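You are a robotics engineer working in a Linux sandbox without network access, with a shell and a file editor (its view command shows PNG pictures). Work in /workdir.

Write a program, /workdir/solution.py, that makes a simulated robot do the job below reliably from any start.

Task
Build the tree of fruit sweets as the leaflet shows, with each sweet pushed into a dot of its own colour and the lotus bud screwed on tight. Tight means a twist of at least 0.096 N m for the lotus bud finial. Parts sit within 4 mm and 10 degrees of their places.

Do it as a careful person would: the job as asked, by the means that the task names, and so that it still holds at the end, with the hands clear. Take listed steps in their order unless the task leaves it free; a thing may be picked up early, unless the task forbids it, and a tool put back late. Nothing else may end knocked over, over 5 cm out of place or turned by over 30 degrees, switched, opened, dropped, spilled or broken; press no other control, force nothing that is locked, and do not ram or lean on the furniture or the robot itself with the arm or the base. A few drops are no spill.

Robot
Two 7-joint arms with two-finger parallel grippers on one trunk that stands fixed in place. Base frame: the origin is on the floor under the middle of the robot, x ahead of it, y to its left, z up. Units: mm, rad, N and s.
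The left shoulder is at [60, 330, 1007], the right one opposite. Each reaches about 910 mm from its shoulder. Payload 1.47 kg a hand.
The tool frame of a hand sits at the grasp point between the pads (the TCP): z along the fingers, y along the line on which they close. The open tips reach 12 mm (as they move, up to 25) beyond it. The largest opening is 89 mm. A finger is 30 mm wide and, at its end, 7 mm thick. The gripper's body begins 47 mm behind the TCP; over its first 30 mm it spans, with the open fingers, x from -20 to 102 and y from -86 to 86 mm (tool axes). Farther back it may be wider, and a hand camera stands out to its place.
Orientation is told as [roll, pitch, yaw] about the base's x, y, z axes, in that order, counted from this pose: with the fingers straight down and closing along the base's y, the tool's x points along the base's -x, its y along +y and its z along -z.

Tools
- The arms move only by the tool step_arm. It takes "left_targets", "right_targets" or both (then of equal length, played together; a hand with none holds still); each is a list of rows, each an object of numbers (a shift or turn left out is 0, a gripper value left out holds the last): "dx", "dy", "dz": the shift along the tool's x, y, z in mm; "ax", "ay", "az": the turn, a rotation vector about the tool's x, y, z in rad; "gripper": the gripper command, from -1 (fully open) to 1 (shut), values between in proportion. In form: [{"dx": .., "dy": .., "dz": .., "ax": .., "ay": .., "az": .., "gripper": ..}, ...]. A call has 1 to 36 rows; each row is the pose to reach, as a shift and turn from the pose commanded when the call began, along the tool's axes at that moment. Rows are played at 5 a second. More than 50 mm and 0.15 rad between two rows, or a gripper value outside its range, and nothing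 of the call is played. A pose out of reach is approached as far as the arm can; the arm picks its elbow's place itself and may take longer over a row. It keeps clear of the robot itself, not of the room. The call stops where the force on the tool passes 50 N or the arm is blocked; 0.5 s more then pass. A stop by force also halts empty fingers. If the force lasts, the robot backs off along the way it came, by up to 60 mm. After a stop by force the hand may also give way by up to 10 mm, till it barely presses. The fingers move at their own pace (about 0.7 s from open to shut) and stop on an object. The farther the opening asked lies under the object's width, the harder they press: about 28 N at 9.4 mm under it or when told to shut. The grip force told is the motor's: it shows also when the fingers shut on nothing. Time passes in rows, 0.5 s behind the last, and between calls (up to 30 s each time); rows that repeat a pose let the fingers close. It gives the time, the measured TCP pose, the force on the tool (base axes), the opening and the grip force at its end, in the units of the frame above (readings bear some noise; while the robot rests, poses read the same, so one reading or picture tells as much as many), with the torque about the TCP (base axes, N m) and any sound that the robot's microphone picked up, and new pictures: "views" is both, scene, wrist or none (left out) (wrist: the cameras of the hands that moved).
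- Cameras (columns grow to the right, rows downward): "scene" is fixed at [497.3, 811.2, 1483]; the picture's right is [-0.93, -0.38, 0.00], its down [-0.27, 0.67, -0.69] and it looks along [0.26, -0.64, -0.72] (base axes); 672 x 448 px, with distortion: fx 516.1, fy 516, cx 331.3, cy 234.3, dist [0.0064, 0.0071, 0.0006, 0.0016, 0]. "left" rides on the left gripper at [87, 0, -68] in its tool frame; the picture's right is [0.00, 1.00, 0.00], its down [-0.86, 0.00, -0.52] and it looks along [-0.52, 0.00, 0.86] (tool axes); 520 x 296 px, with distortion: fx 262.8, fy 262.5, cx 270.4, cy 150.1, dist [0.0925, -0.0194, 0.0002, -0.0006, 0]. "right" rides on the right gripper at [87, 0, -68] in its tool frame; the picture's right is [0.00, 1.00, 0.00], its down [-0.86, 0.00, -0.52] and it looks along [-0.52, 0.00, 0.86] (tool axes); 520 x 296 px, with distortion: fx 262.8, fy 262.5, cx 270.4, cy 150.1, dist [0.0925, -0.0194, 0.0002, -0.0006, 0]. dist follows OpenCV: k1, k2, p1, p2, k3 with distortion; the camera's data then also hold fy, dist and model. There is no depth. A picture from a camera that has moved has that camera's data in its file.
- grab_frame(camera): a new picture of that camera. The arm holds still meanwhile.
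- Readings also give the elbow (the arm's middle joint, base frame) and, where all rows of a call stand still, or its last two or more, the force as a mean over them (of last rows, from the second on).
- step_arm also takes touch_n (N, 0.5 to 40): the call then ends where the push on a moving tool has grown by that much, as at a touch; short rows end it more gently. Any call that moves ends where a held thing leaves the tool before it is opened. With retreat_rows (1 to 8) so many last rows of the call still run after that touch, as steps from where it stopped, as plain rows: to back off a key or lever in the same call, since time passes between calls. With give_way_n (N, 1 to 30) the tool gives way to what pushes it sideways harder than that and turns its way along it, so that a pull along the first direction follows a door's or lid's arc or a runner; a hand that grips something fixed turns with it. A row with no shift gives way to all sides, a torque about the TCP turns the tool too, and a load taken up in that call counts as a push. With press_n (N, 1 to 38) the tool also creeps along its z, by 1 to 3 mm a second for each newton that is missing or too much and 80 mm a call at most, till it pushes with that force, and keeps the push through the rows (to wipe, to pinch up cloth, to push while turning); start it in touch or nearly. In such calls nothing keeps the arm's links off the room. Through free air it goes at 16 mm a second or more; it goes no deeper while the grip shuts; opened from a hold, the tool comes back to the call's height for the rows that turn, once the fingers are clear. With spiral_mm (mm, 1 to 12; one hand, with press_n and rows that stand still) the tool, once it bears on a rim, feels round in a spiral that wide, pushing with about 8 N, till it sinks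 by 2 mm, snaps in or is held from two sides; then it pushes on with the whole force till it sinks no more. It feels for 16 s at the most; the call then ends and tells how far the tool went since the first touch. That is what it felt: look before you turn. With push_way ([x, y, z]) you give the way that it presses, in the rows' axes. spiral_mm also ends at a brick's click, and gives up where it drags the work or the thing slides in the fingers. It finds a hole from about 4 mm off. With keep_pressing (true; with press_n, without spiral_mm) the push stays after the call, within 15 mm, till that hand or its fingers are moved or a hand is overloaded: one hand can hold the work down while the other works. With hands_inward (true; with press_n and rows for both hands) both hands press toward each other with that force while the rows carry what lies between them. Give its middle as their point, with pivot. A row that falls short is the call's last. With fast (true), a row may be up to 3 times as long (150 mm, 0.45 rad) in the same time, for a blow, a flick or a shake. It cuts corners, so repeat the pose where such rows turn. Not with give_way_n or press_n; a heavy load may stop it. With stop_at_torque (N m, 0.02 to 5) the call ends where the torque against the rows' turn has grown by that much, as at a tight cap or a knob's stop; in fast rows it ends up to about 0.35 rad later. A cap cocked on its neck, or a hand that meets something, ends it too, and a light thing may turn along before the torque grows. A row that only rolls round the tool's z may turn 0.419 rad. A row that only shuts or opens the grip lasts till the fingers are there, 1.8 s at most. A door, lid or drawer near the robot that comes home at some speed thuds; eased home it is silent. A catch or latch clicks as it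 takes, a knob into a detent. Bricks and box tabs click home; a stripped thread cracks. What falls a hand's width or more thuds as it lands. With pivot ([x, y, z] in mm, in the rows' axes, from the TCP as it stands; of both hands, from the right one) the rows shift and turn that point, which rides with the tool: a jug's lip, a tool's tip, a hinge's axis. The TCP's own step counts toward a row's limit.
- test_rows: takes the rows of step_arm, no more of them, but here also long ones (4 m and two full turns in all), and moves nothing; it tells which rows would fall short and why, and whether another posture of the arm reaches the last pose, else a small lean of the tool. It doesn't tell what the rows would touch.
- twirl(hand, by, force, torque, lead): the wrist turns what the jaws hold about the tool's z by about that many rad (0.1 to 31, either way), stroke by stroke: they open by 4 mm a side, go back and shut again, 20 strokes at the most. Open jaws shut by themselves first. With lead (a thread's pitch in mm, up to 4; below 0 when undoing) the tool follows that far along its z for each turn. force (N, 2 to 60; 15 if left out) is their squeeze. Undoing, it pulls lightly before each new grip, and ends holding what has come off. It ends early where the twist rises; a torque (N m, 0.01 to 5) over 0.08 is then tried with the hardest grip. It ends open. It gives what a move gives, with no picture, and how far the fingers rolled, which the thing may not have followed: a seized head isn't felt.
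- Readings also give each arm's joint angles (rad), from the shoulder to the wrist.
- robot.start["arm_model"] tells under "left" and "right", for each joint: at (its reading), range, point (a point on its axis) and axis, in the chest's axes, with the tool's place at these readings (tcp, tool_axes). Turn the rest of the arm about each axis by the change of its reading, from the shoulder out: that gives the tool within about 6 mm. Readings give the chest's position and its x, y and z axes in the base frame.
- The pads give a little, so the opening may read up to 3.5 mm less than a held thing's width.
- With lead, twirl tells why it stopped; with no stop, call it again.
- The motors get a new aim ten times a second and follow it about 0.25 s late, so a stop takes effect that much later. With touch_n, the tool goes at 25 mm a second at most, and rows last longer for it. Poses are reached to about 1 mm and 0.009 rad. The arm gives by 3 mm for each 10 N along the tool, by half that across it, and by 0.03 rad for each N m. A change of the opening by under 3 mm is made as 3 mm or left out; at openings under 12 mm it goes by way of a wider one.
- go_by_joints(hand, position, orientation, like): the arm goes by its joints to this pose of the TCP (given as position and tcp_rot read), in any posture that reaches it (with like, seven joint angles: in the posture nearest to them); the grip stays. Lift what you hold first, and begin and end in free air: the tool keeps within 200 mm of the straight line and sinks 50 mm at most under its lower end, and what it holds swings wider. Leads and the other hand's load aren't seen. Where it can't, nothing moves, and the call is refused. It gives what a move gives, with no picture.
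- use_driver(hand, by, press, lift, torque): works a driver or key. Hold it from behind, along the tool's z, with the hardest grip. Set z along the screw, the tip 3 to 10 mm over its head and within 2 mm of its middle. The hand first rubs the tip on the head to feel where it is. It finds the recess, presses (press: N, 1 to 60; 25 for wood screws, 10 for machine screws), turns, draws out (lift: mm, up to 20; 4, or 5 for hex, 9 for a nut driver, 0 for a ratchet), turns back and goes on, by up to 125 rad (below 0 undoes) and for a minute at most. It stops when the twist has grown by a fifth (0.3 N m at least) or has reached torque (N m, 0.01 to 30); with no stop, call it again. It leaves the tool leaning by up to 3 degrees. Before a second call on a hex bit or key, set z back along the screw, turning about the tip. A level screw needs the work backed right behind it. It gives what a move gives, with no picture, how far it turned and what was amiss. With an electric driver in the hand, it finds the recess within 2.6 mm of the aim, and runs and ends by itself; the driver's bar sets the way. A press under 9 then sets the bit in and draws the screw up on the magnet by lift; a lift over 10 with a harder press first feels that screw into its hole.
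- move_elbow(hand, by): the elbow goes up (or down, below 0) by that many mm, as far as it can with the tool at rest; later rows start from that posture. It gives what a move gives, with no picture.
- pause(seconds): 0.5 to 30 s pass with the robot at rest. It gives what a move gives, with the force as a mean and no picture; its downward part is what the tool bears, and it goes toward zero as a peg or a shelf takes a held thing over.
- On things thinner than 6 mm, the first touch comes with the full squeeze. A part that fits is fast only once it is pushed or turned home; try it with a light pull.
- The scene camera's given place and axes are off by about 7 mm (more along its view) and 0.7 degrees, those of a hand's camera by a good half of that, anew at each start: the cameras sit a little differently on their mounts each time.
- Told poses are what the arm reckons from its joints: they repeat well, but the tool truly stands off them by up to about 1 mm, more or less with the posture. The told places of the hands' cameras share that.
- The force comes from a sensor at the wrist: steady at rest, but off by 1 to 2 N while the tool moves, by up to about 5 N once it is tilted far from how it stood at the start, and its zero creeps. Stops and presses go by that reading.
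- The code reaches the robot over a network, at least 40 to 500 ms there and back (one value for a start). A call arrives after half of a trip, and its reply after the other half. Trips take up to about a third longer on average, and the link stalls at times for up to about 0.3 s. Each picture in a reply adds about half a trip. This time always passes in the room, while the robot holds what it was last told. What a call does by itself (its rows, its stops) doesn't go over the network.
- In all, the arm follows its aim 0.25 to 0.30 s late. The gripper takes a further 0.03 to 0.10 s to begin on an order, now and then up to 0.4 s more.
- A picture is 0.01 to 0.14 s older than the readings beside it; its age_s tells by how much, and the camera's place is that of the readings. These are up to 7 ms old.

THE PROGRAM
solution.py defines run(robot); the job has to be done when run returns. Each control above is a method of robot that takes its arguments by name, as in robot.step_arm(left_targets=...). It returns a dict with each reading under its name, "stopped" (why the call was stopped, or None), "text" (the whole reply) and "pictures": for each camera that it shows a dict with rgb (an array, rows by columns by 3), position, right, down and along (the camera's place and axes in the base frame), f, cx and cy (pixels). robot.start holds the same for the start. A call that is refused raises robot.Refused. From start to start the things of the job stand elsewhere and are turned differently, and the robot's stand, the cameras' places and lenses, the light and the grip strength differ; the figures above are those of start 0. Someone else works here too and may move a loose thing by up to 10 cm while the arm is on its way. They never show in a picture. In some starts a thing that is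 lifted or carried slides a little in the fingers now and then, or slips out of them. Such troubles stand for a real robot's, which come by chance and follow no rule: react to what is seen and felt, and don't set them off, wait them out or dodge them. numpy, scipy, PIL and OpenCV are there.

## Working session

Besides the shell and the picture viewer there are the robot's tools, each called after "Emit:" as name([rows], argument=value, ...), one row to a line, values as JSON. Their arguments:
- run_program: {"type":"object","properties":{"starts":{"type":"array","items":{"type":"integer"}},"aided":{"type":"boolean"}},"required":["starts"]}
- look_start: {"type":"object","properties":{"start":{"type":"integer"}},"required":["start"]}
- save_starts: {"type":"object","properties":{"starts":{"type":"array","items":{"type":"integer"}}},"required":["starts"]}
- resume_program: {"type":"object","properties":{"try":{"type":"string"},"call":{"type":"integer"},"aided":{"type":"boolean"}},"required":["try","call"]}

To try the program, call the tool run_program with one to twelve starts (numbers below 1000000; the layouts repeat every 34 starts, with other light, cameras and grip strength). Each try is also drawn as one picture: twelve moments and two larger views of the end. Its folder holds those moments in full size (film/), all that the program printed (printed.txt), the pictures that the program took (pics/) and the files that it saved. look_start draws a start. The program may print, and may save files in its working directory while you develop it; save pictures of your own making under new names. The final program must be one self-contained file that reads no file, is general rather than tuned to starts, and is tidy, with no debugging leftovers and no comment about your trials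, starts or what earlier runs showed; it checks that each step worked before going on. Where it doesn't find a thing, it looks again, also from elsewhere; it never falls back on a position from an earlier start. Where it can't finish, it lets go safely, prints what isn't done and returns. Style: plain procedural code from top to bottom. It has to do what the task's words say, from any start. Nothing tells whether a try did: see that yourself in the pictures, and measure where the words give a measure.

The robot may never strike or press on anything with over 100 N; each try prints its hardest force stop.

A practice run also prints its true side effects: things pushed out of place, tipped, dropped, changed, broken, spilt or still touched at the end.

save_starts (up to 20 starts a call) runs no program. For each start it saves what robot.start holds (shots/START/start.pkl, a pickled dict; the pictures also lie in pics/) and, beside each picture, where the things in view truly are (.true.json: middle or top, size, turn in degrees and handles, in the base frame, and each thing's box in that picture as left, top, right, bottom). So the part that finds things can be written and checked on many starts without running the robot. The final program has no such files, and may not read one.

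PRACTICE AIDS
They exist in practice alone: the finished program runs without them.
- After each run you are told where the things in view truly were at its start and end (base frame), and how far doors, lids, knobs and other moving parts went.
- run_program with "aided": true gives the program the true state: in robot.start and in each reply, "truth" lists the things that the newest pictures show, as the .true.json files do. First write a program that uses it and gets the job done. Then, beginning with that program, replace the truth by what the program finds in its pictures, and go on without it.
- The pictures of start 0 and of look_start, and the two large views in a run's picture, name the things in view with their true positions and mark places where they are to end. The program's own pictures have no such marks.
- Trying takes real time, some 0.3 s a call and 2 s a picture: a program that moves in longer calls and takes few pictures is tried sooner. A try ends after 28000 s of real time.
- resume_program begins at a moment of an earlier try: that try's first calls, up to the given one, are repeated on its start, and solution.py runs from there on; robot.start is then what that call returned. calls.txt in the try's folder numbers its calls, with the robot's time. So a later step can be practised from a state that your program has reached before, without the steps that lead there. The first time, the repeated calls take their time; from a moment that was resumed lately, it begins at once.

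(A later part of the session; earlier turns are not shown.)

```bash
cd /workdir && wc -l src/*.py && cat src/job.py
```

```text
  326 src/find.py
  491 src/job.py
  258 src/motion.py
  228 src/plan.py
  147 src/vision.py
 1450 total
from motion import *
#--
# ---- The steps of the job

LEVELS = {name: TABLE + PLATE_HEIGHT + POST * index for index, name in enumerate(TIERS)}
GOOD_MATCH = 0.6
STUD, THREAD_TURNS, TIGHT = POST + 6.7, 6.0, 0.15


def name_of(kind):
    return SWEETS[kind].name if kind in SWEETS else kind


def spot_thing(job, view, name):
    """Score and rough pose of a thing anywhere in a view."""
    pattern, turns = pattern_of(job, name)
    known = job.things.get(name, np.array([0, 0, TABLE, 0]))
    allowed = None
    if name == 'bud':
        prints = footprints(job, ['bud'])
        allowed = lambda grid: np.float32(room_at(grid, prints) > 8)
    score, pose = best_match(view, pattern, known[2], turns, allowed)
    if pose is not None and name != 'block':
        pose[3] = known[3] + (wrap(pose[3] - known[3], THIRD) if name in TIERS else 0)
    return score, pose


def note_pose(job, name, pose):
    """Takes a thing's new pose; the parts of the tree move together."""
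    old = job.things[name].copy()
    for part in job.tree if name in job.tree else [name]:
        job.things[part] = job.things[part] + (pose - old) * [1, 1, 0, 1]


def view_of(job, hand, target, turn, tilt, span=300.0):
    """A view of a place from a hand that stands well above it, turned so far from the way in which its arm points."""
    heading = bearing(hand, target) + turn
    stop = within_reach(hand, target[:3] - attitude(heading, tilt) @ (CAMERA_PLACE + span * CAMERA_AXIS), heading, tilt)
    for attempt in range(2):
        stop = within_reach(hand, *raised(stop, max(0, safe_height(job, stop, 30) - stop[0][2])))
    if job.holding:
        haul(job, stop)
    else:
        travel(job, hand, stop, 89)
    return look(job, hand)


def views_round(job, place, span=300.0):
    """New views, one after the other: three of a place from different sides, then of the whole table."""
    hand = job.holding.hand if job.holding else HANDS[int(place[1] < 0)]
    inward = np.sign(-SHOULDERS[hand][1])
    for turn, tilt in ((0.0, 0.45), (-1.3 * inward, 0.1), (1.3 * inward, 0.1)):
        yield view_of(job, hand, place, turn, tilt, span)
    yield look(job, 'scene')
    for y in (550, 300, 50, -200):
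        if not job.holding:
            yield view_of(job, HANDS[y < 0], np.array([700.0, y, TABLE]), 0.0, 0.5, 420)


def close_views(job, hand, place):
    """The hand's present view, and then up to three more of a place."""
    return itertools.chain([look(job, hand)], itertools.islice(views_round(job, place), 3))


def three_views(job, place, kind):
    """Views of a place from three sides, from as close as the size of a thing allows."""
    return list(itertools.islice(views_round(job, place, 190 + 1.6 * radius_of(kind)), 3))


def locate(job, name):
    """Finds a thing that is not seen where it was thought to be, and measures it."""
    for view in views_round(job, job.things[name]):
        if view.fixed:
            score, pose = spot_thing(job, view, name)
            if score < GOOD_MATCH:
                continue
            note_pose(job, name, pose)
            view = next(views_round(job, pose))
        if measured_in(job, view, name):
            return
    raise Stuck(f'the {name} is nowhere to be seen')


def measured_in(job, view, name):
    """Takes a thing's exact pose from a view; False if it is not clearly seen there."""
    pose, clear = measure(job, view, name, job.things[name])
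    if not clear:
        score, rough = spot_thing(job, view, name)
        if score > GOOD_MATCH:
            pose, clear = measure(job, view, name, rough)
    if clear:
        note_pose(job, name, pose)
    return clear


def unmoved(job, name, old):
    return distance(job.things[name], old) < 10 and abs(wrap(job.things[name][3] - old[3])) < 0.1


def tell_sweets(job, views):
    """Notes the colour of the sweet in each hole of the block, and gives the view that showed them."""
    for view in itertools.chain(views, views_round(job, job.things['block'])):
        pose = spot_thing(job, view, 'block')[1]
        votes = sweet_colours(view, pose)
        ranked = np.sort(votes)
        if (np.bincount(votes.argmax(1), minlength=len(SWEETS)) == 3).all() and (ranked[:, -1] > 0.12 + 1.3 * ranked[:, -2]).all():
            job.things['block'] = pose
            job.sweets = {('block', index): list(SWEETS)[kind] for index, kind in enumerate(votes.argmax(1))}
            return view
    raise Stuck('the sweets in the block cannot be told apart')


def survey(job):
    """Finds every part and sweet; what only the far scene camera shows is measured again from close by."""
    views, sources = [view_from(job, name, job.robot.start['pictures'][name]) for name in (*HANDS, 'scene')], {}
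    for hand in HANDS:
        park(job, hand)
    for name in ('pedestal', *TIERS, 'block', 'bud'):
        found, fresh = [(*spot_thing(job, view, name), view) for view in views], views_round(job, np.array([700.0, 200.0, TABLE]))
        while max(score for score, _, _ in found) < GOOD_MATCH:
            views.append(next(fresh, None))
            if views[-1] is None:
                raise Stuck(f'the {name} is nowhere to be seen')
            found.append((*spot_thing(job, views[-1], name), views[-1]))
        _, job.things[name], sources[name] = max(found, key=lambda match: match[0] + 0.15 * (not match[2].fixed))
    sources['block'] = tell_sweets(job, [sources['block'], *views])
    for name in sorted(sources, key=lambda name: job.things[name][1]):
        if sources[name].fixed:
            locate(job, name)
    job.layout = footprints(job)


def calibrate(job, hand):
    """Finds how a hand's camera sits on its mount by turning the hand over the large tier's dots."""
    name = 'large tier'
    for attempt in range(3):
        centre = job.things[name][:3]
        position = within_reach(hand, centre + (150 + 30 * attempt) * UP - 25 * heading_vector(bearing(hand, centre)), 0.0, 0.0)[0]
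        pictures = []
        for turn in (2.4, 1.2, 0.0, -1.2):
            travel(job, hand, (position, bearing(hand, position) - turn * np.sign(SHOULDERS[hand][1]), 0.0), 89)
            pictures.append(look(job, hand).picture)
        seen = []
        for picture, part in itertools.product(pictures, TIERS):
            view = view_from(job, hand, picture)
            score, pose = spot_thing(job, view, part)
            if score > 0.3 and distance(pose, job.things[part]) < 45:
                pose = measure(job, view, part, pose)[0]
                seen += [(picture, part, point, pixel) for point, pixel in sightings(job, view, part, pose, 4)]
        parts = sorted({part for _, part, _, _ in seen})

        def unpack(x):
            return x[:6] * [5, 5, 5, 0.008, 0.008, 0.008], {
                part: job.things[part] + np.insert(x[6 + 3 * k:9 + 3 * k], 2, 0) * [40, 40, 0, 0.5] for k, part in enumerate(parts)}

        def errors(x):
            mount, poses = unpack(x)
            views = {id(picture): camera(picture, mount) for picture in pictures}
            return np.r_[np.ravel([project(views[id(picture)], place(point, poses[part])) - pixel
                                   for picture, part, point, pixel in seen]), 0.4 * x]

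        fit = least_squares(errors, np.zeros(6 + 3 * len(parts)), loss='soft_l1', f_scale=0.6)
        good = np.hypot(*fit.fun[:2 * len(seen)].reshape(-1, 2).T) < 2
        if len({id(mark[0]) for mark, fits in zip(seen, good) if fits}) >= 3 and good.sum() >= 9 and good.mean() > 0.85:
            job.mounts[hand], poses = unpack(fit.x)
            for part, pose in poses.items():
                note_pose(job, part, pose)
            return
        locate(job, name)
    raise Stuck(f'the {hand} camera cannot be calibrated')


def approach(job, name, make_plan):
    """Brings the open hand over a thing, planning anew whenever it turns out to stand elsewhere."""
    checked = False
    for attempt in range(6):
        plan, old = make_plan(), job.things[name].copy()
        if plan.cost < np.inf:
            hover(job, plan, position_of(job, plan.hole) if name == 'block' else old)
            plan.view = look(job, plan.hand)
            seen = measured_in(job, plan.view, name)
            if (seen or checked) and unmoved(job, name, old):
                return plan
            if seen:
                continue
        elif checked:
            break
        locate(job, name)
        checked = True
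    raise Stuck(f'no hand can get at the {name}')


def plan_part(job, hands, name, target, **limits):
    return plan_move(hands, name, job.things[name], target, solids(job, [name]), **limits)


def confirmed(job, hand, name, pose, leeway):
    """Whether a part is seen where it has just been put; only then its place is noted."""
    job.things[name] = pose.copy()
    if any(measured_in(job, view, name) for view in close_views(job, hand, pose)) and distance(job.things[name], pose) < leeway:
        return True
    del job.things[name]
    return False


def deliver(job, plan, seat_of, depth, touch):
    """Carries the held thing to its seat on the tree and lowers it home; the hand ends empty either way."""
    top, old = job.tree[-1], job.things[job.tree[-1]].copy()
    arrived = haul(job, raised(tool_at(plan, seat_of(), plan.put), plan.hover))
    if arrived and plan.kind not in TIERS and plan.tilt < 1:
        seen = measured_in(job, look(job, plan.hand), top)
        if not seen:
            locate(job, top)
        if not (seen and unmoved(job, top, old)):
            arrived = haul(job, raised(tool_at(plan, seat_of(), plan.put), plan.hover))
    home = arrived and settle(job, plan, seat_of(), depth, touch)
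    if job.holding and not home:
        put_away(job)
    else:
        let_go(job, plan)
    return home


def left_over(job, plan, seat):
    """Whether the load left the hand right over its seat, so that it may have dropped into it."""
    return distance(aim_of(job, plan.hand)[0], seat) < 30


def plant(job, plan, dot):
    """Pushes the held sweet into a dot; it counts once it is felt to go home, unless two views speak against that before one shows it."""
    if deliver(job, plan, lambda: position_of(job, dot), PIN, 5):
        stances = (stance(job, view, dot, plan.kind) for view in close_views(job, plan.hand, position_of(job, dot)))
        if sum(itertools.takewhile(lambda its: its < 1, stances)) > -2:
            job.sweets[dot] = plan.kind
    return dot in job.sweets


def free_dots(job, name, colours=SWEETS):
    return [(name, index) for index, colour in enumerate(TIERS[name].dots) if colour in colours and (name, index) not in job.sweets]


def stray_views(job, kind, near):
    """One after the other, the places that show a thing's colour where nothing known does, each with three close views."""
    places = resting_places(job, 6)
    for view in views_round(job, near):
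        for name in [*job.tree[1:][-1:], 'block']:
            if not view.fixed and well_in_view(view, job.things[name][:3], 50):
                measured_in(job, view, name)
        strays = stray_map(job, view, kind)
        for attempt in range(2):
            shown = sample(strays, project(view, places)[None])[0]
            if shown.max() < 0.4:
                break
            spot = places[(np.minimum(shown, 0.8) - 0.001 * np.linalg.norm(places - view.origin, axis=1)).argmax()]
            yield spot, three_views(job, spot, kind)
            places = places[np.linalg.norm(project(view, places) - project(view, spot), axis=1) > 25]


def stands_in(job, kind, holes, views=None):
    """Notes a sweet as standing in the first of these holes in which close views show it."""
    for hole in holes:
        if sum(stance(job, view, hole, kind) for view in views or three_views(job, position_of(job, hole), kind)) > 0:
            job.sweets[hole] = kind
            return True
    return False


def find_fallen(job, kind, near, dots):
    """Foot point and turn of a thing that has fallen; None, and its place noted, if it stands on the table or in a hole."""
    def close_to(point):
        empty = [('block', index) for index in range(len(HOLES)) if ('block', index) not in job.sweets and kind in SWEETS]
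        return [hole for hole in dots + empty if distance(point, position_of(job, hole)) < 20]

    if stands_in(job, kind, close_to(near)):
        return None
    for spot, views in stray_views(job, kind, near):
        score, foot, turn = fit_loose(job, views, kind, spot)
        ahead, _, axis = turn.as_matrix().T
        upright, clear = axis[2] > 0.99, score > (0.6 if kind in TIERS else 0.38)
        if stands_in(job, kind, close_to(foot + 11 * axis), views):
            return None
        if clear and upright and kind not in SWEETS and foot[2] < TABLE + 7:
            job.things[kind] = np.array([*foot[:2], TABLE, np.arctan2(ahead[1], ahead[0]) * (kind in TIERS)])
            return None
        if clear and not (upright and kind in SWEETS):
            return foot, turn
    if stands_in(job, kind, dots):
        return None
    raise Stuck(f'the {name_of(kind)} has fallen out of sight')


def recover(job, plan):
    """Finds a thing that has slipped or would not go home, and stands it up: a part on the table, a sweet in a dot."""
    kind = plan.kind
    dots, near = free_dots(job, job.tree[-1], [kind]) if kind in SWEETS else [], aim_of(job, plan.hand)[0]
    for attempt in range(7):
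        fallen = find_fallen(job, kind, np.r_[near[:2], TABLE], dots)
        if not fallen:
            return
        if dots:
            locate(job, job.tree[-1])
        plan = plan_fallen(job, kind, *fallen, dots)
        if plan.cost == np.inf:
            raise Stuck(f'no hand can get at the fallen {name_of(kind)}')
        hover(job, plan, plan.source)
        if take(job, plan, plan.source):
            if not plan.dot:
                set_down(job, plan, plan.target)
            elif plant(job, plan, plan.dot):
                return park(job, job.working)
        near = aim_of(job, plan.hand)[0]
    raise Stuck(f'the fallen {name_of(kind)} cannot be stood up')


def move_aside(job, name, site):
    """Stands the small tier or the bud out of the way of the pedestal and of the tree."""
    way = [(*point[:2], PLATE_RADIUS) for point in np.linspace(site, job.things['pedestal'][:3], 8)] + [(*site[:2], 100)]
    berth = free_place(job, 'left', job.things[name], radius_of(name), np.vstack([footprints(job, [name]), way]))
    plan = approach(job, name, lambda: plan_part(job, ['left'], name, berth))
    if take(job, plan, job.things[name]):
        pose = job.things.pop(name)
        set_down(job, plan, berth)
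        if not confirmed(job, 'left', name, np.r_[berth, pose[3] + plan.put - plan.pick], np.inf):
            recover(job, plan)


def approach_peg(job, site):
    """Brings the open hand over the pedestal's peg, square to one of its sides."""
    def make_plan():
        sides = job.things['pedestal'][3] + np.pi / 6 + np.arange(-6, 7) * np.pi / 3
        return plan_part(job, ['left'], 'pedestal', site, picks=sides, turns=np.zeros(1))

    for attempt in range(4):
        plan = approach(job, 'pedestal', make_plan)
        pose = job.things['pedestal']
        turn, clear = peg_turn(plan.view, pose)
        if clear < 0.25:
            turn, clear = peg_turn(view_of(job, 'left', pose[:3] + PLATE_HEIGHT * UP, attempt - 1.0, 0.3, 200), pose)
        change = wrap(turn - pose[3], THIRD) * (clear > 0.25)
        pose[3] += change
        if clear > 0.25 and abs(change) < 0.12:
            plan.pick += change
            hover(job, plan, pose)
            return plan
    raise Stuck("the pedestal's peg cannot be made out")


def stand_pedestal(job):
    """Step 1: the pedestal is slid to where both arms can work on it."""
    job.tree = []
    for attempt in range(8):
        site = choose_site(job)
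        in_the_way = [name for name, need in BERTHS.items() if distance(site, job.things[name]) < need - 10]
        if in_the_way and attempt < 5:
            move_aside(job, in_the_way[0], site)
            continue
        plan = approach_peg(job, site)
        pose = job.things['pedestal']
        if distance(pose, site) < 14:
            job.tree = ['pedestal']
            return
        if take(job, plan, pose):
            way = pose[:3], choose_route(job, plan, pose[:3], site), site
            go(job, 'left', *[tool_at(plan, np.r_[foot[:2], TABLE + 2], plan.pick) for foot in way], step=12)
            pose[:2] = (aim_of(job, 'left')[0] - tool_at(plan, np.zeros(3), plan.pick)[0])[:2]
            let_go(job, plan)
    raise Stuck('the pedestal does not get to its place')


def stack_tier(job, name):
    """Steps 2, 4 and 6: a tier goes onto the three-sided peg at the top of the tree."""
    below = job.tree[-1]

    def seat_of():
        return np.r_[job.things[below][:2], LEVELS[name]]

    def make_plan():
        turns = wrap(job.things[below][3] - job.things[name][3], THIRD) + np.arange(-3, 4) * THIRD
        return plan_part(job, ['left'] if below == 'pedestal' else HANDS, name, seat_of(), turns=turns)

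    for attempt in range(6):
        plan = approach(job, name, make_plan)
        if not take(job, plan, job.things[name]):
            continue
        turn = job.things.pop(name)[3] - plan.pick
        plan.put += wrap(job.things[below][3] - turn - plan.put, THIRD)
        leeway = 9 if deliver(job, plan, seat_of, PEG, 14) else 3
        if left_over(job, plan, seat_of()) and confirmed(job, plan.hand, name, np.r_[seat_of(), turn + plan.put], leeway):
            job.tree.append(name)
            return
        recover(job, plan)
        if below == 'pedestal':
            stand_pedestal(job)
        else:
            locate(job, below)
    raise Stuck(f'the {name} does not go onto its peg')


def plan_sweet(job, dot):
    """The best way to bring any sweet of the dot's colour to it."""
    colour, plans = TIERS[dot[0]].dots[dot[1]], []
    for hole in [spot for spot, its in job.sweets.items() if its == colour and spot[0] == 'block']:
        plans.append(plan_move(HANDS, colour, position_of(job, hole), position_of(job, dot), solids(job, [hole])))
        plans[-1].hole = hole
    return min(plans, key=lambda plan: plan.cost)


def fill_tier(job, name):
    """Steps 3, 5 and 7: a sweet goes into each dot of its colour, last into those that are easiest to get at."""
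    for attempt in range(len(TIERS[name].dots) + 8):
        dots = free_dots(job, name)
        if not dots:
            return
        dot = max(dots, key=lambda dot: distance(position_of(job, dot), SHOULDERS['right']))
        plan = approach(job, 'block', lambda: plan_sweet(job, dot))
        if take(job, plan, position_of(job, plan.hole)):
            del job.sweets[plan.hole]
            if not plant(job, plan, dot):
                recover(job, plan)
    raise Stuck(f'the sweets do not go into the {name}')


def tighten(job, plan, seat):
    """Turns the bud on the stud until it is tight at the end of its thread; False if it does not stand there."""
    plan.hand, heading, turns = 'left', bearing('left', seat), 0.0
    travel(job, 'left', (seat + 57 * UP, heading, 0.0), plan.opening)
    if lower(job, 'left', (seat + 27 * UP, heading, 0.0), 5, 5) < 3:
        grip(job, 'left', 0)
    if abs(opening_of(job, 'left') - plan.width) > 4:
        let_go(job, plan)
        return False
    by = 2 * np.pi
    for attempt in range(16):
        go(job, 'left', (seat + (27 - np.clip(turns, 0, THREAD_TURNS)) * UP, heading, 0.0), step=10, opening=42)
        job.reply = job.robot.twirl(hand='left', by=by, force=20, torque=TIGHT, lead=1.0 if by > 0 else -1.0)
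        take_bearings(job, 'left')
        turns += np.sign(by) * abs(job.reply['fingers rolled']) / (2 * np.pi)
        stiff = by > 0 and 'torque asked for' in str(job.reply['stopped'])
        if stiff and turns > THREAD_TURNS - 1.5:
            let_go(job, plan)
            return True
        by = -np.pi if stiff else 2 * np.pi
    let_go(job, plan)
    raise Stuck('the bud does not get tight')


def screw_bud(job):
    """Step 8: the bud goes onto the stud and is turned tight."""
    def seat_of():
        return job.things['small tier'][:3] + STUD * UP

    for attempt in range(6):
        plan = approach(job, 'bud', lambda: plan_part(job, HANDS, 'bud', seat_of()))
        if not take(job, plan, job.things['bud']):
            continue
        del job.things['bud']
        if deliver(job, plan, seat_of, 6, 6) or left_over(job, plan, seat_of()):
            job.things['bud'] = np.r_[seat_of(), 0]
            if tighten(job, plan, seat_of()):
                return
            del job.things['bud']
        recover(job, plan)
    raise Stuck('the bud does not go onto its stud')


def run(robot):
    job = SimpleNamespace(robot=robot, reply=robot.start, things={}, sweets={}, tree=[], aims={}, holding=None, working=None,
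                          mounts={name: np.zeros(6) for name in robot.start['pictures']},
                          whites={name: table_white(picture) for name, picture in robot.start['pictures'].items()})
    for hand in HANDS:
        take_bearings(job, hand)
    try:
        survey(job)
        calibrate(job, 'left')
        stand_pedestal(job)
        for name in TIERS:
            stack_tier(job, name)
            if name == 'large tier':
                calibrate(job, 'right')
            fill_tier(job, name)
        screw_bud(job)
        print('Done: the tree is built and the bud is tight.')
    except (Stuck, robot.Refused) as trouble:
        missing = [name for name in TIERS if name not in job.tree] + ['the tightened bud']
        print(f'Not done: {trouble}. Missing from the tree: {", ".join(missing)} and',
              sum(len(free_dots(job, name)) for name in TIERS), 'sweets.')
    with contextlib.suppress(robot.Refused):
        if job.holding:
            put_away(job)
        if job.working:
            park(job, job.working)
```

```bash
cd /workdir && cat src/plan.py src/motion.py
```

```text
from find import *
#--
# ---- Planning grasps, places and routes

SHOULDERS = {'left': np.array([60.0, 330.0, 1007.0]), 'right': np.array([60.0, -330.0, 1007.0])}
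HANDS = tuple(SHOULDERS)
BERTHS = {'small tier': 164, 'bud': 138}
CAMERA_PLACE, CAMERA_AXIS = np.array([87.0, 0.0, -68.0]), np.array([-0.52, 0.0, 0.86])
ARM_SPAN, WRIST_OFFSET, WRIST_LENGTH = 636.0, 76.0, 247.0
AROUND = np.array(sorted(np.arange(-2.4, 2.41, 0.15), key=abs))


def bearing(hand, point):
    away = point[:3] - SHOULDERS[hand]
    return np.arctan2(away[1], away[0])


def attitude(heading, tilt):
    """Tool axes with the camera's side facing the heading and the fingers leaning that way by the tilt."""
    ahead = heading_vector(heading)
    x, z = ahead * np.cos(tilt) + UP * np.sin(tilt), ahead * np.sin(tilt) - UP * np.cos(tilt)
    return np.column_stack([x, np.cross(z, x), z])


def stretch(hand, position, axes):
    """How far the wrist has to be from the shoulder for this pose of the tool."""
    x, y, z = (SHOULDERS[hand] - position) @ axes
    return np.hypot(np.hypot(x, y) - WRIST_OFFSET, z + WRIST_LENGTH)


def within_reach(hand, position, heading, tilt):
    """The same pose, drawn toward the shoulder as far as it has to be."""
    back = -heading_vector(bearing(hand, position))
    pull = next((pull for pull in range(0, 400, 4) if stretch(hand, position + pull * back, attitude(heading, tilt)) < ARM_SPAN + 3), 0)
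    return position + pull * back, heading, tilt


def tip_length(opening):
    return np.sqrt(55 ** 2 - (opening / 2 - 9) ** 2) - 30


@functools.cache
def gripper_hull(opening):
    """Points on the fingers, their links, the palm and the camera, in the tool's axes."""
    side, tip = opening / 2, tip_length(opening)
    boxes = [((-15, 15), (side, side + 7), (tip - 17, tip)), ((-15, 15), (side, side + 11), (tip - 36, tip - 18)),
             ((-17, 17), (side, side + 20), (tip - 48, tip - 46)), ((-20, 20), (8, side + 42), (tip - 68, tip - 62)),
             ((-42, 42), (4, 56), (-78, -77)), ((-48, -47), (4, 45), (-240, -90)), ((55, 103), (4, 46), (-48, -47))]
    half = np.vstack([list(itertools.product(*[np.linspace(low, high, 1 + int(np.ceil((high - low - 1) / 12))) for low, high in box]))
                      for box in boxes])
    return np.vstack([half, half * [1, -1, 1]])


def safe_height(job, stop, margin):
    """The lowest height for this pose at which the hand and its load clear everything by a margin."""
    plan, obstacles = job.holding, solids(job)
    body = np.vstack([gripper_hull(plan.width), plan.load]) if plan else gripper_hull(89)
    points = body @ attitude(*stop[1:]).T + stop[0] * [1, 1, 0]
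    beneath = distance(points[:, None], obstacles) < obstacles[:, 2] + margin
    return (np.where(beneath, obstacles[:, 3], TABLE + 29) - points[:, 2:]).max() + margin


def grasp_of(kind):
    """How a thing is held: how high above its foot, how far below that the fingers may reach, and how wide it is there."""
    radius = radius_of(kind)
    if kind in SWEETS:
        waist = SWEETS[kind].waist
        sizes, profile = (waist, waist - 2.2, 2 * radius, 11, 60), ((-PIN, 0), *SWEETS[kind].profile)
    elif kind in TIERS:
        sizes, profile = (40, 19, 2 * TIERS[kind].post, 22, 70), [(0, radius * share) for share in (0.25, 0.5, 0.75, 1)]
    elif kind == 'pedestal':
        sizes, profile = (PLATE_HEIGHT + 7, 5.5, 17, 21, 55), PEDESTAL
    else:
        sizes, profile = (22, 14, 2 * radius, 17, 65), BUD
    height, depth, width, play, hover = sizes
    return SimpleNamespace(kind=kind, height=height, depth=depth, bed=depth, width=width, opening=width + play, hover=hover,
                           lean=0.0, aside=np.zeros(3), shape=lathe(profile, 24))


def new_plan(grasp, hand, tilt):
    """A grasp by a hand at a tilt, with the finger tips as deep as they may be where it picks and where it puts."""
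    across = np.arange(-8, 8.1, 0.5)
    depths = np.min([(room - 15 * abs(np.sin(its)) - across * np.sin(its)) / max(np.cos(its), 0.1)
                     for room, its in ((grasp.depth, tilt), (grasp.bed, tilt - grasp.lean))], 0).clip(max=22)
    best = (depths - 0.02 * across ** 2).argmax()
    return SimpleNamespace(**vars(grasp), hand=hand, tilt=tilt, bite=depths[best], cost=np.inf,
                           hold=np.array([across[best], 0.0, tip_length(grasp.width) - depths[best]]))


def tool_at(plan, foot, heading, lean=0.0):
    """The pose of the hand (position, heading, tilt) that holds a thing whose foot is here."""
    return foot[:3] + plan.height * UP - attitude(heading, plan.tilt - lean) @ plan.hold, heading, plan.tilt - lean


def pose_cost(plan, foot, heading, obstacles, lean=0.0):
    """How awkward it is for a hand to hold a thing whose foot is here."""
    position, _, tilt = tool_at(plan, foot, heading, lean)
    axes, turned = attitude(heading, tilt), abs(heading - bearing(plan.hand, foot))
    span = max(stretch(plan.hand, position + rise * UP, axes) for rise in (0, plan.hover))
    if span > ARM_SPAN or turned > (2.41 if tilt < 0.8 else 1.21):
        return np.inf
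    hull = gripper_hull(plan.opening)
    points, tips = hull @ axes.T + position, hull[:, 2] > tip_length(plan.opening) - 37
    obstacles = obstacles[distance(obstacles, position) < 280 + obstacles[:, 2]]
    gaps = np.max([distance(points[:, None], obstacles) - obstacles[:, 2], points[:, 2:] - obstacles[:, 3], obstacles[:, 4] - points[:, 2:]], 0)
    gap = np.where(tips[:, None] & (obstacles[:, 3] < points[tips, 2].min() + 1), 50, gaps).min()
    return 0.25 * turned + 0.02 * max(0, span - ARM_SPAN + 20) + 0.03 * max(0, 7 - gap) ** 2 if gap > -1 else np.inf


def best_heading(plan, foot, obstacles, headings=None):
    """Cost and heading of the best way to hold a thing whose foot is here."""
    headings = bearing(plan.hand, foot) + AROUND if headings is None else headings
    costs = [pose_cost(plan, foot, heading, obstacles) for heading in headings]
    return min(costs), headings[np.argmin(costs)]


def plan_move(hands, kind, source, target, obstacles, picks=None, turns=None):
    """The hand, tilt and headings that carry an upright thing best from one foot point to another.

    picks limits the headings at the source, turns the angles by which the thing may be turned on the way.
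    """
    best = SimpleNamespace(cost=np.inf)
    for tilt, hand in itertools.product(np.arange(0, 1.0, 0.08), hands):
        if 2 * tilt > best.cost:
            break
        plan = new_plan(grasp_of(kind), hand, tilt)
        starts = bearing(hand, source) + AROUND if picks is None else picks
        costs = sorted((2 * tilt + pose_cost(plan, source, heading, obstacles), heading) for heading in starts)
        for cost, pick in costs[:1 if turns is None else 20]:
            if cost < best.cost:
                more, put = best_heading(plan, target, obstacles, None if turns is None else pick + turns)
                if cost + more < best.cost:
                    best, plan.cost, plan.pick, plan.put = plan, cost + more, pick, put
    return best


def pick_cost(job, plan):
    """How awkward it is to get at a fallen thing: from above or else, under a tier, from the side."""
    cost = pose_cost(plan, plan.source, plan.pick, solids(job), plan.lean)
    if cost < np.inf or plan.kind in TIERS:
        return cost
    plan.aside = -30 * np.sign(plan.tilt - plan.lean) * heading_vector(plan.pick)
    return 3 + sum(pose_cost(plan, plan.source + share * plan.aside, plan.pick, solids(job, overhang=share < 1), plan.lean)
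                   for share in (0, 0.5, 1)) / 2


def plan_fallen(job, kind, foot, turn, dots):
    """The best way to pick up a thing that leans or lies: to stand it up or, failing that, to lay it in a handier place.

    The fingers close across its axis, so that a change of the hand's tilt changes its lean by as much.
    """
    axis, obstacles, best = turn.apply(UP), solids(job), SimpleNamespace(cost=np.inf)
    way, lean = np.arctan2(axis[1], axis[0]), np.arccos(np.clip(axis[2], -1, 1))
    skews = [None] if kind in TIERS else [None, *sorted(np.arange(-6, 7) / 4, key=abs)]
    for skew, hand, side in itertools.product(skews, HANDS, (1, -1)):
        grasp, off = grasp_of(kind), (side < 0) * np.pi + (skew or 0)
        source = foot + grasp.height * (axis - UP)
        pick = bearing(hand, source) + wrap(way + off - bearing(hand, source))
        grasp.shape = turn.apply(grasp.shape) + foot - source
        grasp.bed = np.inf if kind in TIERS else grasp.width / 2 - 2
        berths = [(None, free_place(job, 'left' if kind == 'large tier' else hand, source, radius_of(kind) + room)) for room in (20, 70)]
        if skew is None:
            grasp.lean, grasp.depth = side * lean, grasp.depth + 3
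            targets, penalty = [(dot, position_of(job, dot)) for dot in dots] or berths, 0
        else:
            grasp.lean, grasp.depth = side * min(lean - 1.4, 1) * (lean > (3 if skew else 2)), grasp.bed
            grasp.opening = min(88, round(2 * abs(grasp.shape @ heading_vector(pick + np.pi / 2)).max()) + 12)
            targets, penalty = [(None, berth + (grasp.width / 2 - grasp.height) * UP) for _, berth in berths], 6 + 4 * abs(skew)
        for first in np.arange(-0.6, 1.2, 0.1):
            plan = new_plan(grasp, hand, first + grasp.lean)
            cost = penalty + 0.3 * abs(first) + 0.3 * max(0, 8 - plan.bite) + 4 * max(0, plan.tilt - 1.5)
            if cost < best.cost and plan.bite > 2 and -0.55 < plan.tilt < 1.75:
                plan.source, plan.pick = source, pick
                cost += pick_cost(job, plan)
                for dot, target in targets if cost < best.cost else ():
                    ends = None if skew is None else bearing(hand, target) + wrap(off + np.array([0, 0.8, -0.8]))
                    more, put = best_heading(plan, target, obstacles, ends)
                    if cost + more < best.cost:
                        best, plan.cost, plan.put, plan.target, plan.dot = plan, cost + more, put, target, dot
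    return best


def footprints(job, without=()):
    """What stands on the table as x, y and radius."""
    found = [(*pose[:2], radius_of(name)) for name, pose in job.things.items() if name not in ('block', *without)]
    return np.array(found + [(x, y, 31) for x, y, _ in place(HOLES, job.things['block'])])


def room_at(points, prints):
    return (distance(points[..., None, :], prints) - prints[:, 2]).min(-1)


def table_spots(job, radius, step=8):
    """Places for a thing of this radius within the part of the table that the things at the start showed to be there."""
    spots, prints = table_grid(step).reshape(-1, 3), job.layout
    return spots[(spots[:, 0] - radius > (prints[:, 0] - prints[:, 2]).min()) & (spots[:, 0] + radius < prints[:, 0].max() + 40)
                 & (spots[:, 1] > prints[:, 1].min() - 130) & (spots[:, 1] < prints[:, 1].max() + 130)]


def free_place(job, hand, near, radius, prints=None):
    """A free place for a thing of this radius, near to a point and in easy reach of a hand."""
    spots = table_spots(job, min(radius, 100))
    room = room_at(spots, footprints(job) if prints is None else prints) - max(radius, 30)
    far = np.maximum(distance(spots, SHOULDERS[hand]) - 660, 0)
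    return spots[(distance(spots, near) + 4 * far - 20 * np.minimum(room, 22)).argmin()]


def choose_site(job):
    """A place for the tree that both arms reach, with room to work around it."""
    spots = table_spots(job, 55)
    spots = spots[distance(spots, SHOULDERS['left']) < 625]
    needs = {'large tier': 178, 'medium tier': 190}
    short = sum(np.maximum(need - distance(spots, job.things[name]), 0) for name, need in needs.items())
    short += np.maximum(134 - room_at(spots, footprints(job, job.things)), 0)
    crowded = sum(distance(spots, job.things[name]) < need for name, need in BERTHS.items())
    way = distance(spots, SHOULDERS['right']) + 0.2 * distance(spots, job.things['pedestal'])
    return spots[(way + 8 * short + 120 * crowded).argmin()]


def choose_route(job, plan, start, end):
    """A corner by way of which a part goes over bare table, as far as that can be."""
    prints, shoulder = footprints(job, [plan.kind, *job.tree]), SHOULDERS[plan.hand]
    corners = table_spots(job, 55, 12)
    corners = np.vstack([corners[(distance(corners, (start + end) / 2) < 130)
                                 & (distance(corners, shoulder) < max(distance(start, shoulder), 640))], (start + end) / 2])
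    share = np.linspace(0.15, 1, 12)[:, None, None]
    room = np.minimum(*[room_at(foot + share * (corners - foot), prints).min(0) for foot in (start, end)]) - radius_of(plan.kind)
    return corners[(np.minimum(room, 15) - 0.05 * (distance(corners, start) + distance(corners, end))).argmax()]
from plan import *
#--
# ---- Moving the hands

HANDS_DOWN = np.diag([-1.0, 1.0, -1.0])


class Stuck(Exception):
    """The job cannot go on."""


def tool_pose(job, hand):
    """The measured position and axes of a hand."""
    return (np.array(job.reply[hand + '_position'], float),
            Rotation.from_euler('xyz', job.reply[hand + '_tcp_rot']).as_matrix() @ HANDS_DOWN)


def opening_of(job, hand):
    return job.reply[hand + '_gripper_width']


def force_on(job, hand):
    return np.array(job.reply[hand + '_force'], float)


def aim_of(job, hand):
    """Position, heading and tilt that the hand was last sent to."""
    position, axes, wound = job.aims[hand]
    return position, wound + wrap(np.arctan2(axes[0, 1], -axes[1, 1]) - wound), np.arctan2(axes[2, 0], -axes[2, 2])


def take_bearings(job, hand):
    """Aims a hand where it stands; with its fingers down, the last joint tells how far its heading is wound up."""
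    position, axes = tool_pose(job, hand)
    job.aims[hand] = position, axes, bearing(hand, position) + job.reply[hand + '_joint angles'][6] * np.sign(SHOULDERS[hand][1])


def go(job, hand, *stops, step=45.0, opening=None, **options):
    """Moves a hand through poses (position, heading, tilt); False if the move was stopped."""
    path, last = [], aim_of(job, hand)
    for stop in stops:
        turn = np.hypot(stop[1] - last[1], stop[2] - last[2])
        count = int(max(np.linalg.norm(stop[0] - last[0]) / step, turn / 0.13)) + 1
        path += [[a + (b - a) * min(k / count, 1) for a, b in zip(last, stop)] for k in range(1, count + 2)]
        last = stop
    for first in range(0, len(path), 23):
        origin, axes, _ = job.aims[hand]
        rows = []
        for position, heading, tilt in path[first:first + 23]:
            change = np.r_[(position - origin) @ axes, Rotation.from_matrix(axes.T @ attitude(heading, tilt)).as_rotvec()]
            rows.append(dict(zip(('dx', 'dy', 'dz', 'ax', 'ay', 'az'), map(float, change))))
        if opening is not None:
            rows[0]['gripper'] = 1 - 2 * opening / 89
        job.reply = job.robot.step_arm(**{hand + '_targets': rows}, **options)
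        if job.holding and (opening_of(job, hand) < 4 or 'left the tool' in str(job.reply['stopped'])):
            job.holding = None
        reached, turned = tool_pose(job, hand)
        if job.reply['stopped'] or 'out of reach' in job.reply['text']:
            job.aims[hand] = reached, turned, min((row[1] for row in path), key=lambda its: np.linalg.norm(attitude(its, 0)[:, 1] - turned[:, 1]))
            return False
        sent = attitude(heading, tilt)
        job.aims[hand] = (position + reached) / 2, Rotation.from_matrix([sent, turned]).mean().as_matrix(), heading
    return True


def raised(stop, height):
    return stop[0] + height * UP, stop[1], stop[2]


def grip(job, hand, opening):
    job.reply = job.robot.step_arm(**{hand + '_targets': [{'gripper': 1 - 2 * opening / 89}]})


def fly(job, hand, stop, opening=None):
    """Takes an empty hand up, over everything on the table and down to a pose; False if it does not get there."""
    start = aim_of(job, hand)
    lowest = min((gripper_hull(40) @ attitude(*end[1:])[2]).min() for end in (start, stop))
    level = max(max(solids(job)[:, 3].max(), TABLE + 80) + 18 - lowest, min(start[0][2], stop[0][2]))
    corners = [within_reach(hand, *raised(end, level - end[0][2])) for end in (start, stop) if end[0][2] < level - 3]
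    if distance(start[0], stop[0]) < 12 and np.hypot(start[1] - stop[1], start[2] - stop[2]) < 0.2:
        corners = []
    return go(job, hand, *corners, stop, opening=opening)


def travel(job, hand, stop, opening):
    """Takes an empty hand to a pose once the other is out of the way; an arm whose wrist has flipped or falls short starts afresh."""
    *_, roll, bend, _ = job.reply[hand + '_joint angles']
    afresh = job.working != hand or abs(roll) > 1.6 or bend < -0.3
    for attempt in range(2):
        if job.working and (afresh or attempt):
            park(job, job.working)
        job.working = hand
        if fly(job, hand, stop, opening):
            return


def lift(job):
    """Lifts the held thing just free, and draws it out from under the tiers of the tree."""
    plan = job.holding
    position, heading, tilt = raised(aim_of(job, plan.hand), PIN + 6)
    stops, load = [within_reach(plan.hand, position, heading, tilt)], plan.load @ attitude(heading, tilt).T + position
    for name in job.tree[1:]:
        centre = job.things[name][:3]
        overlap = radius_of(name) + 6 - distance(load[load[:, 2] < centre[2] + DISC], centre).min(initial=999)
        if overlap > 0 and len(stops) == 1:
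            away = (load.mean(0) - centre) * [1, 1, 0]
            stops.append((position + overlap * away / np.linalg.norm(away), heading, tilt))
    go(job, plan.hand, *stops, step=7)


def haul(job, stop):
    """Carries the held thing to a pose, rising only as what lies under its way asks; False if it does not get there."""
    plan = job.holding
    if plan:
        lift(job)
    for attempt in range(2):
        if not job.holding:
            return False
        start, end = np.r_[aim_of(job, plan.hand)], np.r_[stop]
        corner, level, rows = (start + end) / 2, start[2], []
        if plan.kind not in SWEETS:
            corner[:3] = choose_route(job, plan, start[:3], end[:3])
        for first, last in ((start, corner), (corner, end)):
            leg = np.linspace(first, last, 2 + int(max(distance(first, last) / 25, *abs(last - first)[3:] / 0.3)))
            needs = [safe_height(job, (row[:3], *row[3:]), 24) for row in leg]
            for row, need in zip(leg, np.maximum(needs[:-1], needs[1:])):
                if need > level:
                    rows += [(row, level), (row, need + 6)]
                    level = need + 6
            rows.append((last, level))
        go(job, plan.hand, *[within_reach(plan.hand, np.r_[row[:2], height], *row[3:]) for row, height in rows], stop, step=30)
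        if job.holding and np.linalg.norm(tool_pose(job, plan.hand)[0] - stop[0]) < 12:
            return True
    return False


def park(job, hand):
    """Takes a hand back to its own side, out of the other's way, with the elbow up."""
    side = np.sign(SHOULDERS[hand][1])
    rest = SHOULDERS[hand] + [400, 200 * side, 40]
    heading = bearing(hand, rest)
    if job.working == hand:
        fly(job, hand, (rest, np.clip(aim_of(job, hand)[1], heading - 2, heading + 2), 0.0))
    with contextlib.suppress(job.robot.Refused):
        job.reply = job.robot.go_by_joints(hand=hand, position=rest.tolist(), orientation=[0.0, 0.0, wrap(heading + np.pi)],
                                           like=[-side * heading, 0.2, 0.0, 1.6, 0.0, 1.4, 0.0])
    take_bearings(job, hand)
    job.working = None


def view_from(job, name, picture):
    view = make_view(picture, job.mounts[name], job.whites[name])
    view.fixed = name == 'scene'
    return view


def look(job, name):
    return view_from(job, name, job.robot.grab_frame(camera=name)['pictures'][name])


def lower(job, hand, stop, touch, step):
    """Lowers a hand to a pose by feel; gives by how much it stays above it."""
    go(job, hand, stop, step=step, touch_n=touch)
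    return tool_pose(job, hand)[0][2] - stop[0][2]


def hover(job, plan, foot):
    travel(job, plan.hand, raised(tool_at(plan, foot[:3] + plan.aside, plan.pick, plan.lean), plan.hover), plan.opening)


def take(job, plan, foot):
    """Brings the open fingers round a thing and shuts them; if they do not get it, they open and rise again."""
    stop, beside = (tool_at(plan, foot[:3] + shift, plan.pick, plan.lean) for shift in (0, plan.aside))
    if go(job, plan.hand, raised(beside, plan.hover - 22), step=20) and lower(job, plan.hand, beside, 5, 5) < max(2.5, plan.bite - 4):
        if plan.aside.any():
            go(job, plan.hand, stop, step=4, touch_n=5)
        grip(job, plan.hand, 0)
        if plan.width - 4.5 < opening_of(job, plan.hand) < plan.opening - 6:
            plan.load = (plan.shape + foot[:3] - stop[0]) @ attitude(*stop[1:])
            job.holding = plan
        if plan.aside.any():
            go(job, plan.hand, raised(beside, 4), step=6)
    if not job.holding:
        let_go(job, plan)
    return job.holding is not None


def let_go(job, plan):
    job.holding = None
    grip(job, plan.hand, plan.opening)
    go(job, plan.hand, within_reach(plan.hand, *raised(aim_of(job, plan.hand), plan.hover)), step=25)


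def set_down(job, plan, berth):
    """Carries the held thing to a place on the table and lets go of it where it touches."""
    stop = tool_at(plan, np.r_[berth[:2], TABLE], plan.put)
    haul(job, raised(stop, plan.hover))
    for push in range(2):
        position, heading, tilt = aim_of(job, plan.hand)
        if not job.holding or lower(job, plan.hand, (np.r_[position[:2], stop[0][2] - 12], heading, tilt), 5, 3) < 30:
            break
    let_go(job, plan)


def put_away(job):
    """Sets the held thing down on the nearest free place as it was taken; an upright sweet is tipped off its pin."""
    plan = job.holding
    plan.tilt += 0.5 if plan.kind in SWEETS and not plan.lean else -plan.lean
    plan.lean = 0.0
    berth = free_place(job, plan.hand, aim_of(job, plan.hand)[0], radius_of(plan.kind) + 30)
    plan.put = best_heading(plan, berth + 5 * UP, solids(job))[1]
    set_down(job, plan, berth)


def feel_seat(job, plan, stop, home, rim, touch, step):
    """Lowers the held thing by feel, following the push of a chamfer; gives by how much it stays above a pose.

    The bud may be on its thread at any height: that shows by the tier's weight when it is lifted.
    """
    hand, free = plan.hand, force_on(job, plan.hand)
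    for push in range(3):
        short = lower(job, hand, raised(stop, -9), touch, step) - 9
        if short < home or not job.holding:
            break
        sideways = (force_on(job, hand) - free) * [1, 1, 0]
        go(job, hand, raised(aim_of(job, hand), 3))
        if plan.kind == 'bud' and force_on(job, hand)[2] < free[2] - 0.65:
            lower(job, hand, raised(stop, -9), touch, 1.2)
            return 0.0
        if short > rim - 1.5 or push == 2:
            break
        stop, step = (stop[0] + sideways / max(1, np.linalg.norm(sideways) / 1.2), *stop[1:]), 1.2
        go(job, hand, raised(stop, short + 3))
    return short


def settle(job, plan, seat, depth, touch):
    """Lowers the held thing until it is home; where it stops early, it tries the places and turns beside the seat.

    A thing that has slid down in the fingers stops early even in its seat. So the second try lands beside the seat
    for sure, and from then on home is told by the way down from that rim; a light tier tips under a pin and shortens it.
    """
    outward = (seat - job.things[job.tree[-1]][:3]) * [1, 1, 0] + heading_vector(plan.put + np.pi / 2)
    near, far = (place(ring(radius, count=count) * [1.3, 1, 1], np.r_[0, 0, 0, plan.put]) for radius, count in ((2.3, 6), (4.5, 12)))
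    shifts = np.vstack([np.zeros(3), 8 * outward / np.linalg.norm(outward), np.zeros(3), near, np.zeros((2, 3)), far])
    home, rim, above = 2.6, depth, depth + 20
    for index, shift in enumerate(shifts):
        stop = tool_at(plan, seat + shift, plan.put + {9: 0.1, 10: -0.1}.get(index, 0))
        go(job, plan.hand, raised(stop, above), step=15)
        short = feel_seat(job, plan, stop, home, 0 if index == 1 else rim, touch, 1.2 if index else 2)
        if short < home or not job.holding:
            return short > -7.5 and job.holding is not None
        if index == 0:
            above = short + depth + 4
        if index == 1:
            home, rim = max(home, short - (5.5 if plan.kind in SWEETS else depth - 2.6)), short
        go(job, plan.hand, raised(aim_of(job, plan.hand), max(0, above - short - 3)), step=6)
    return False
```

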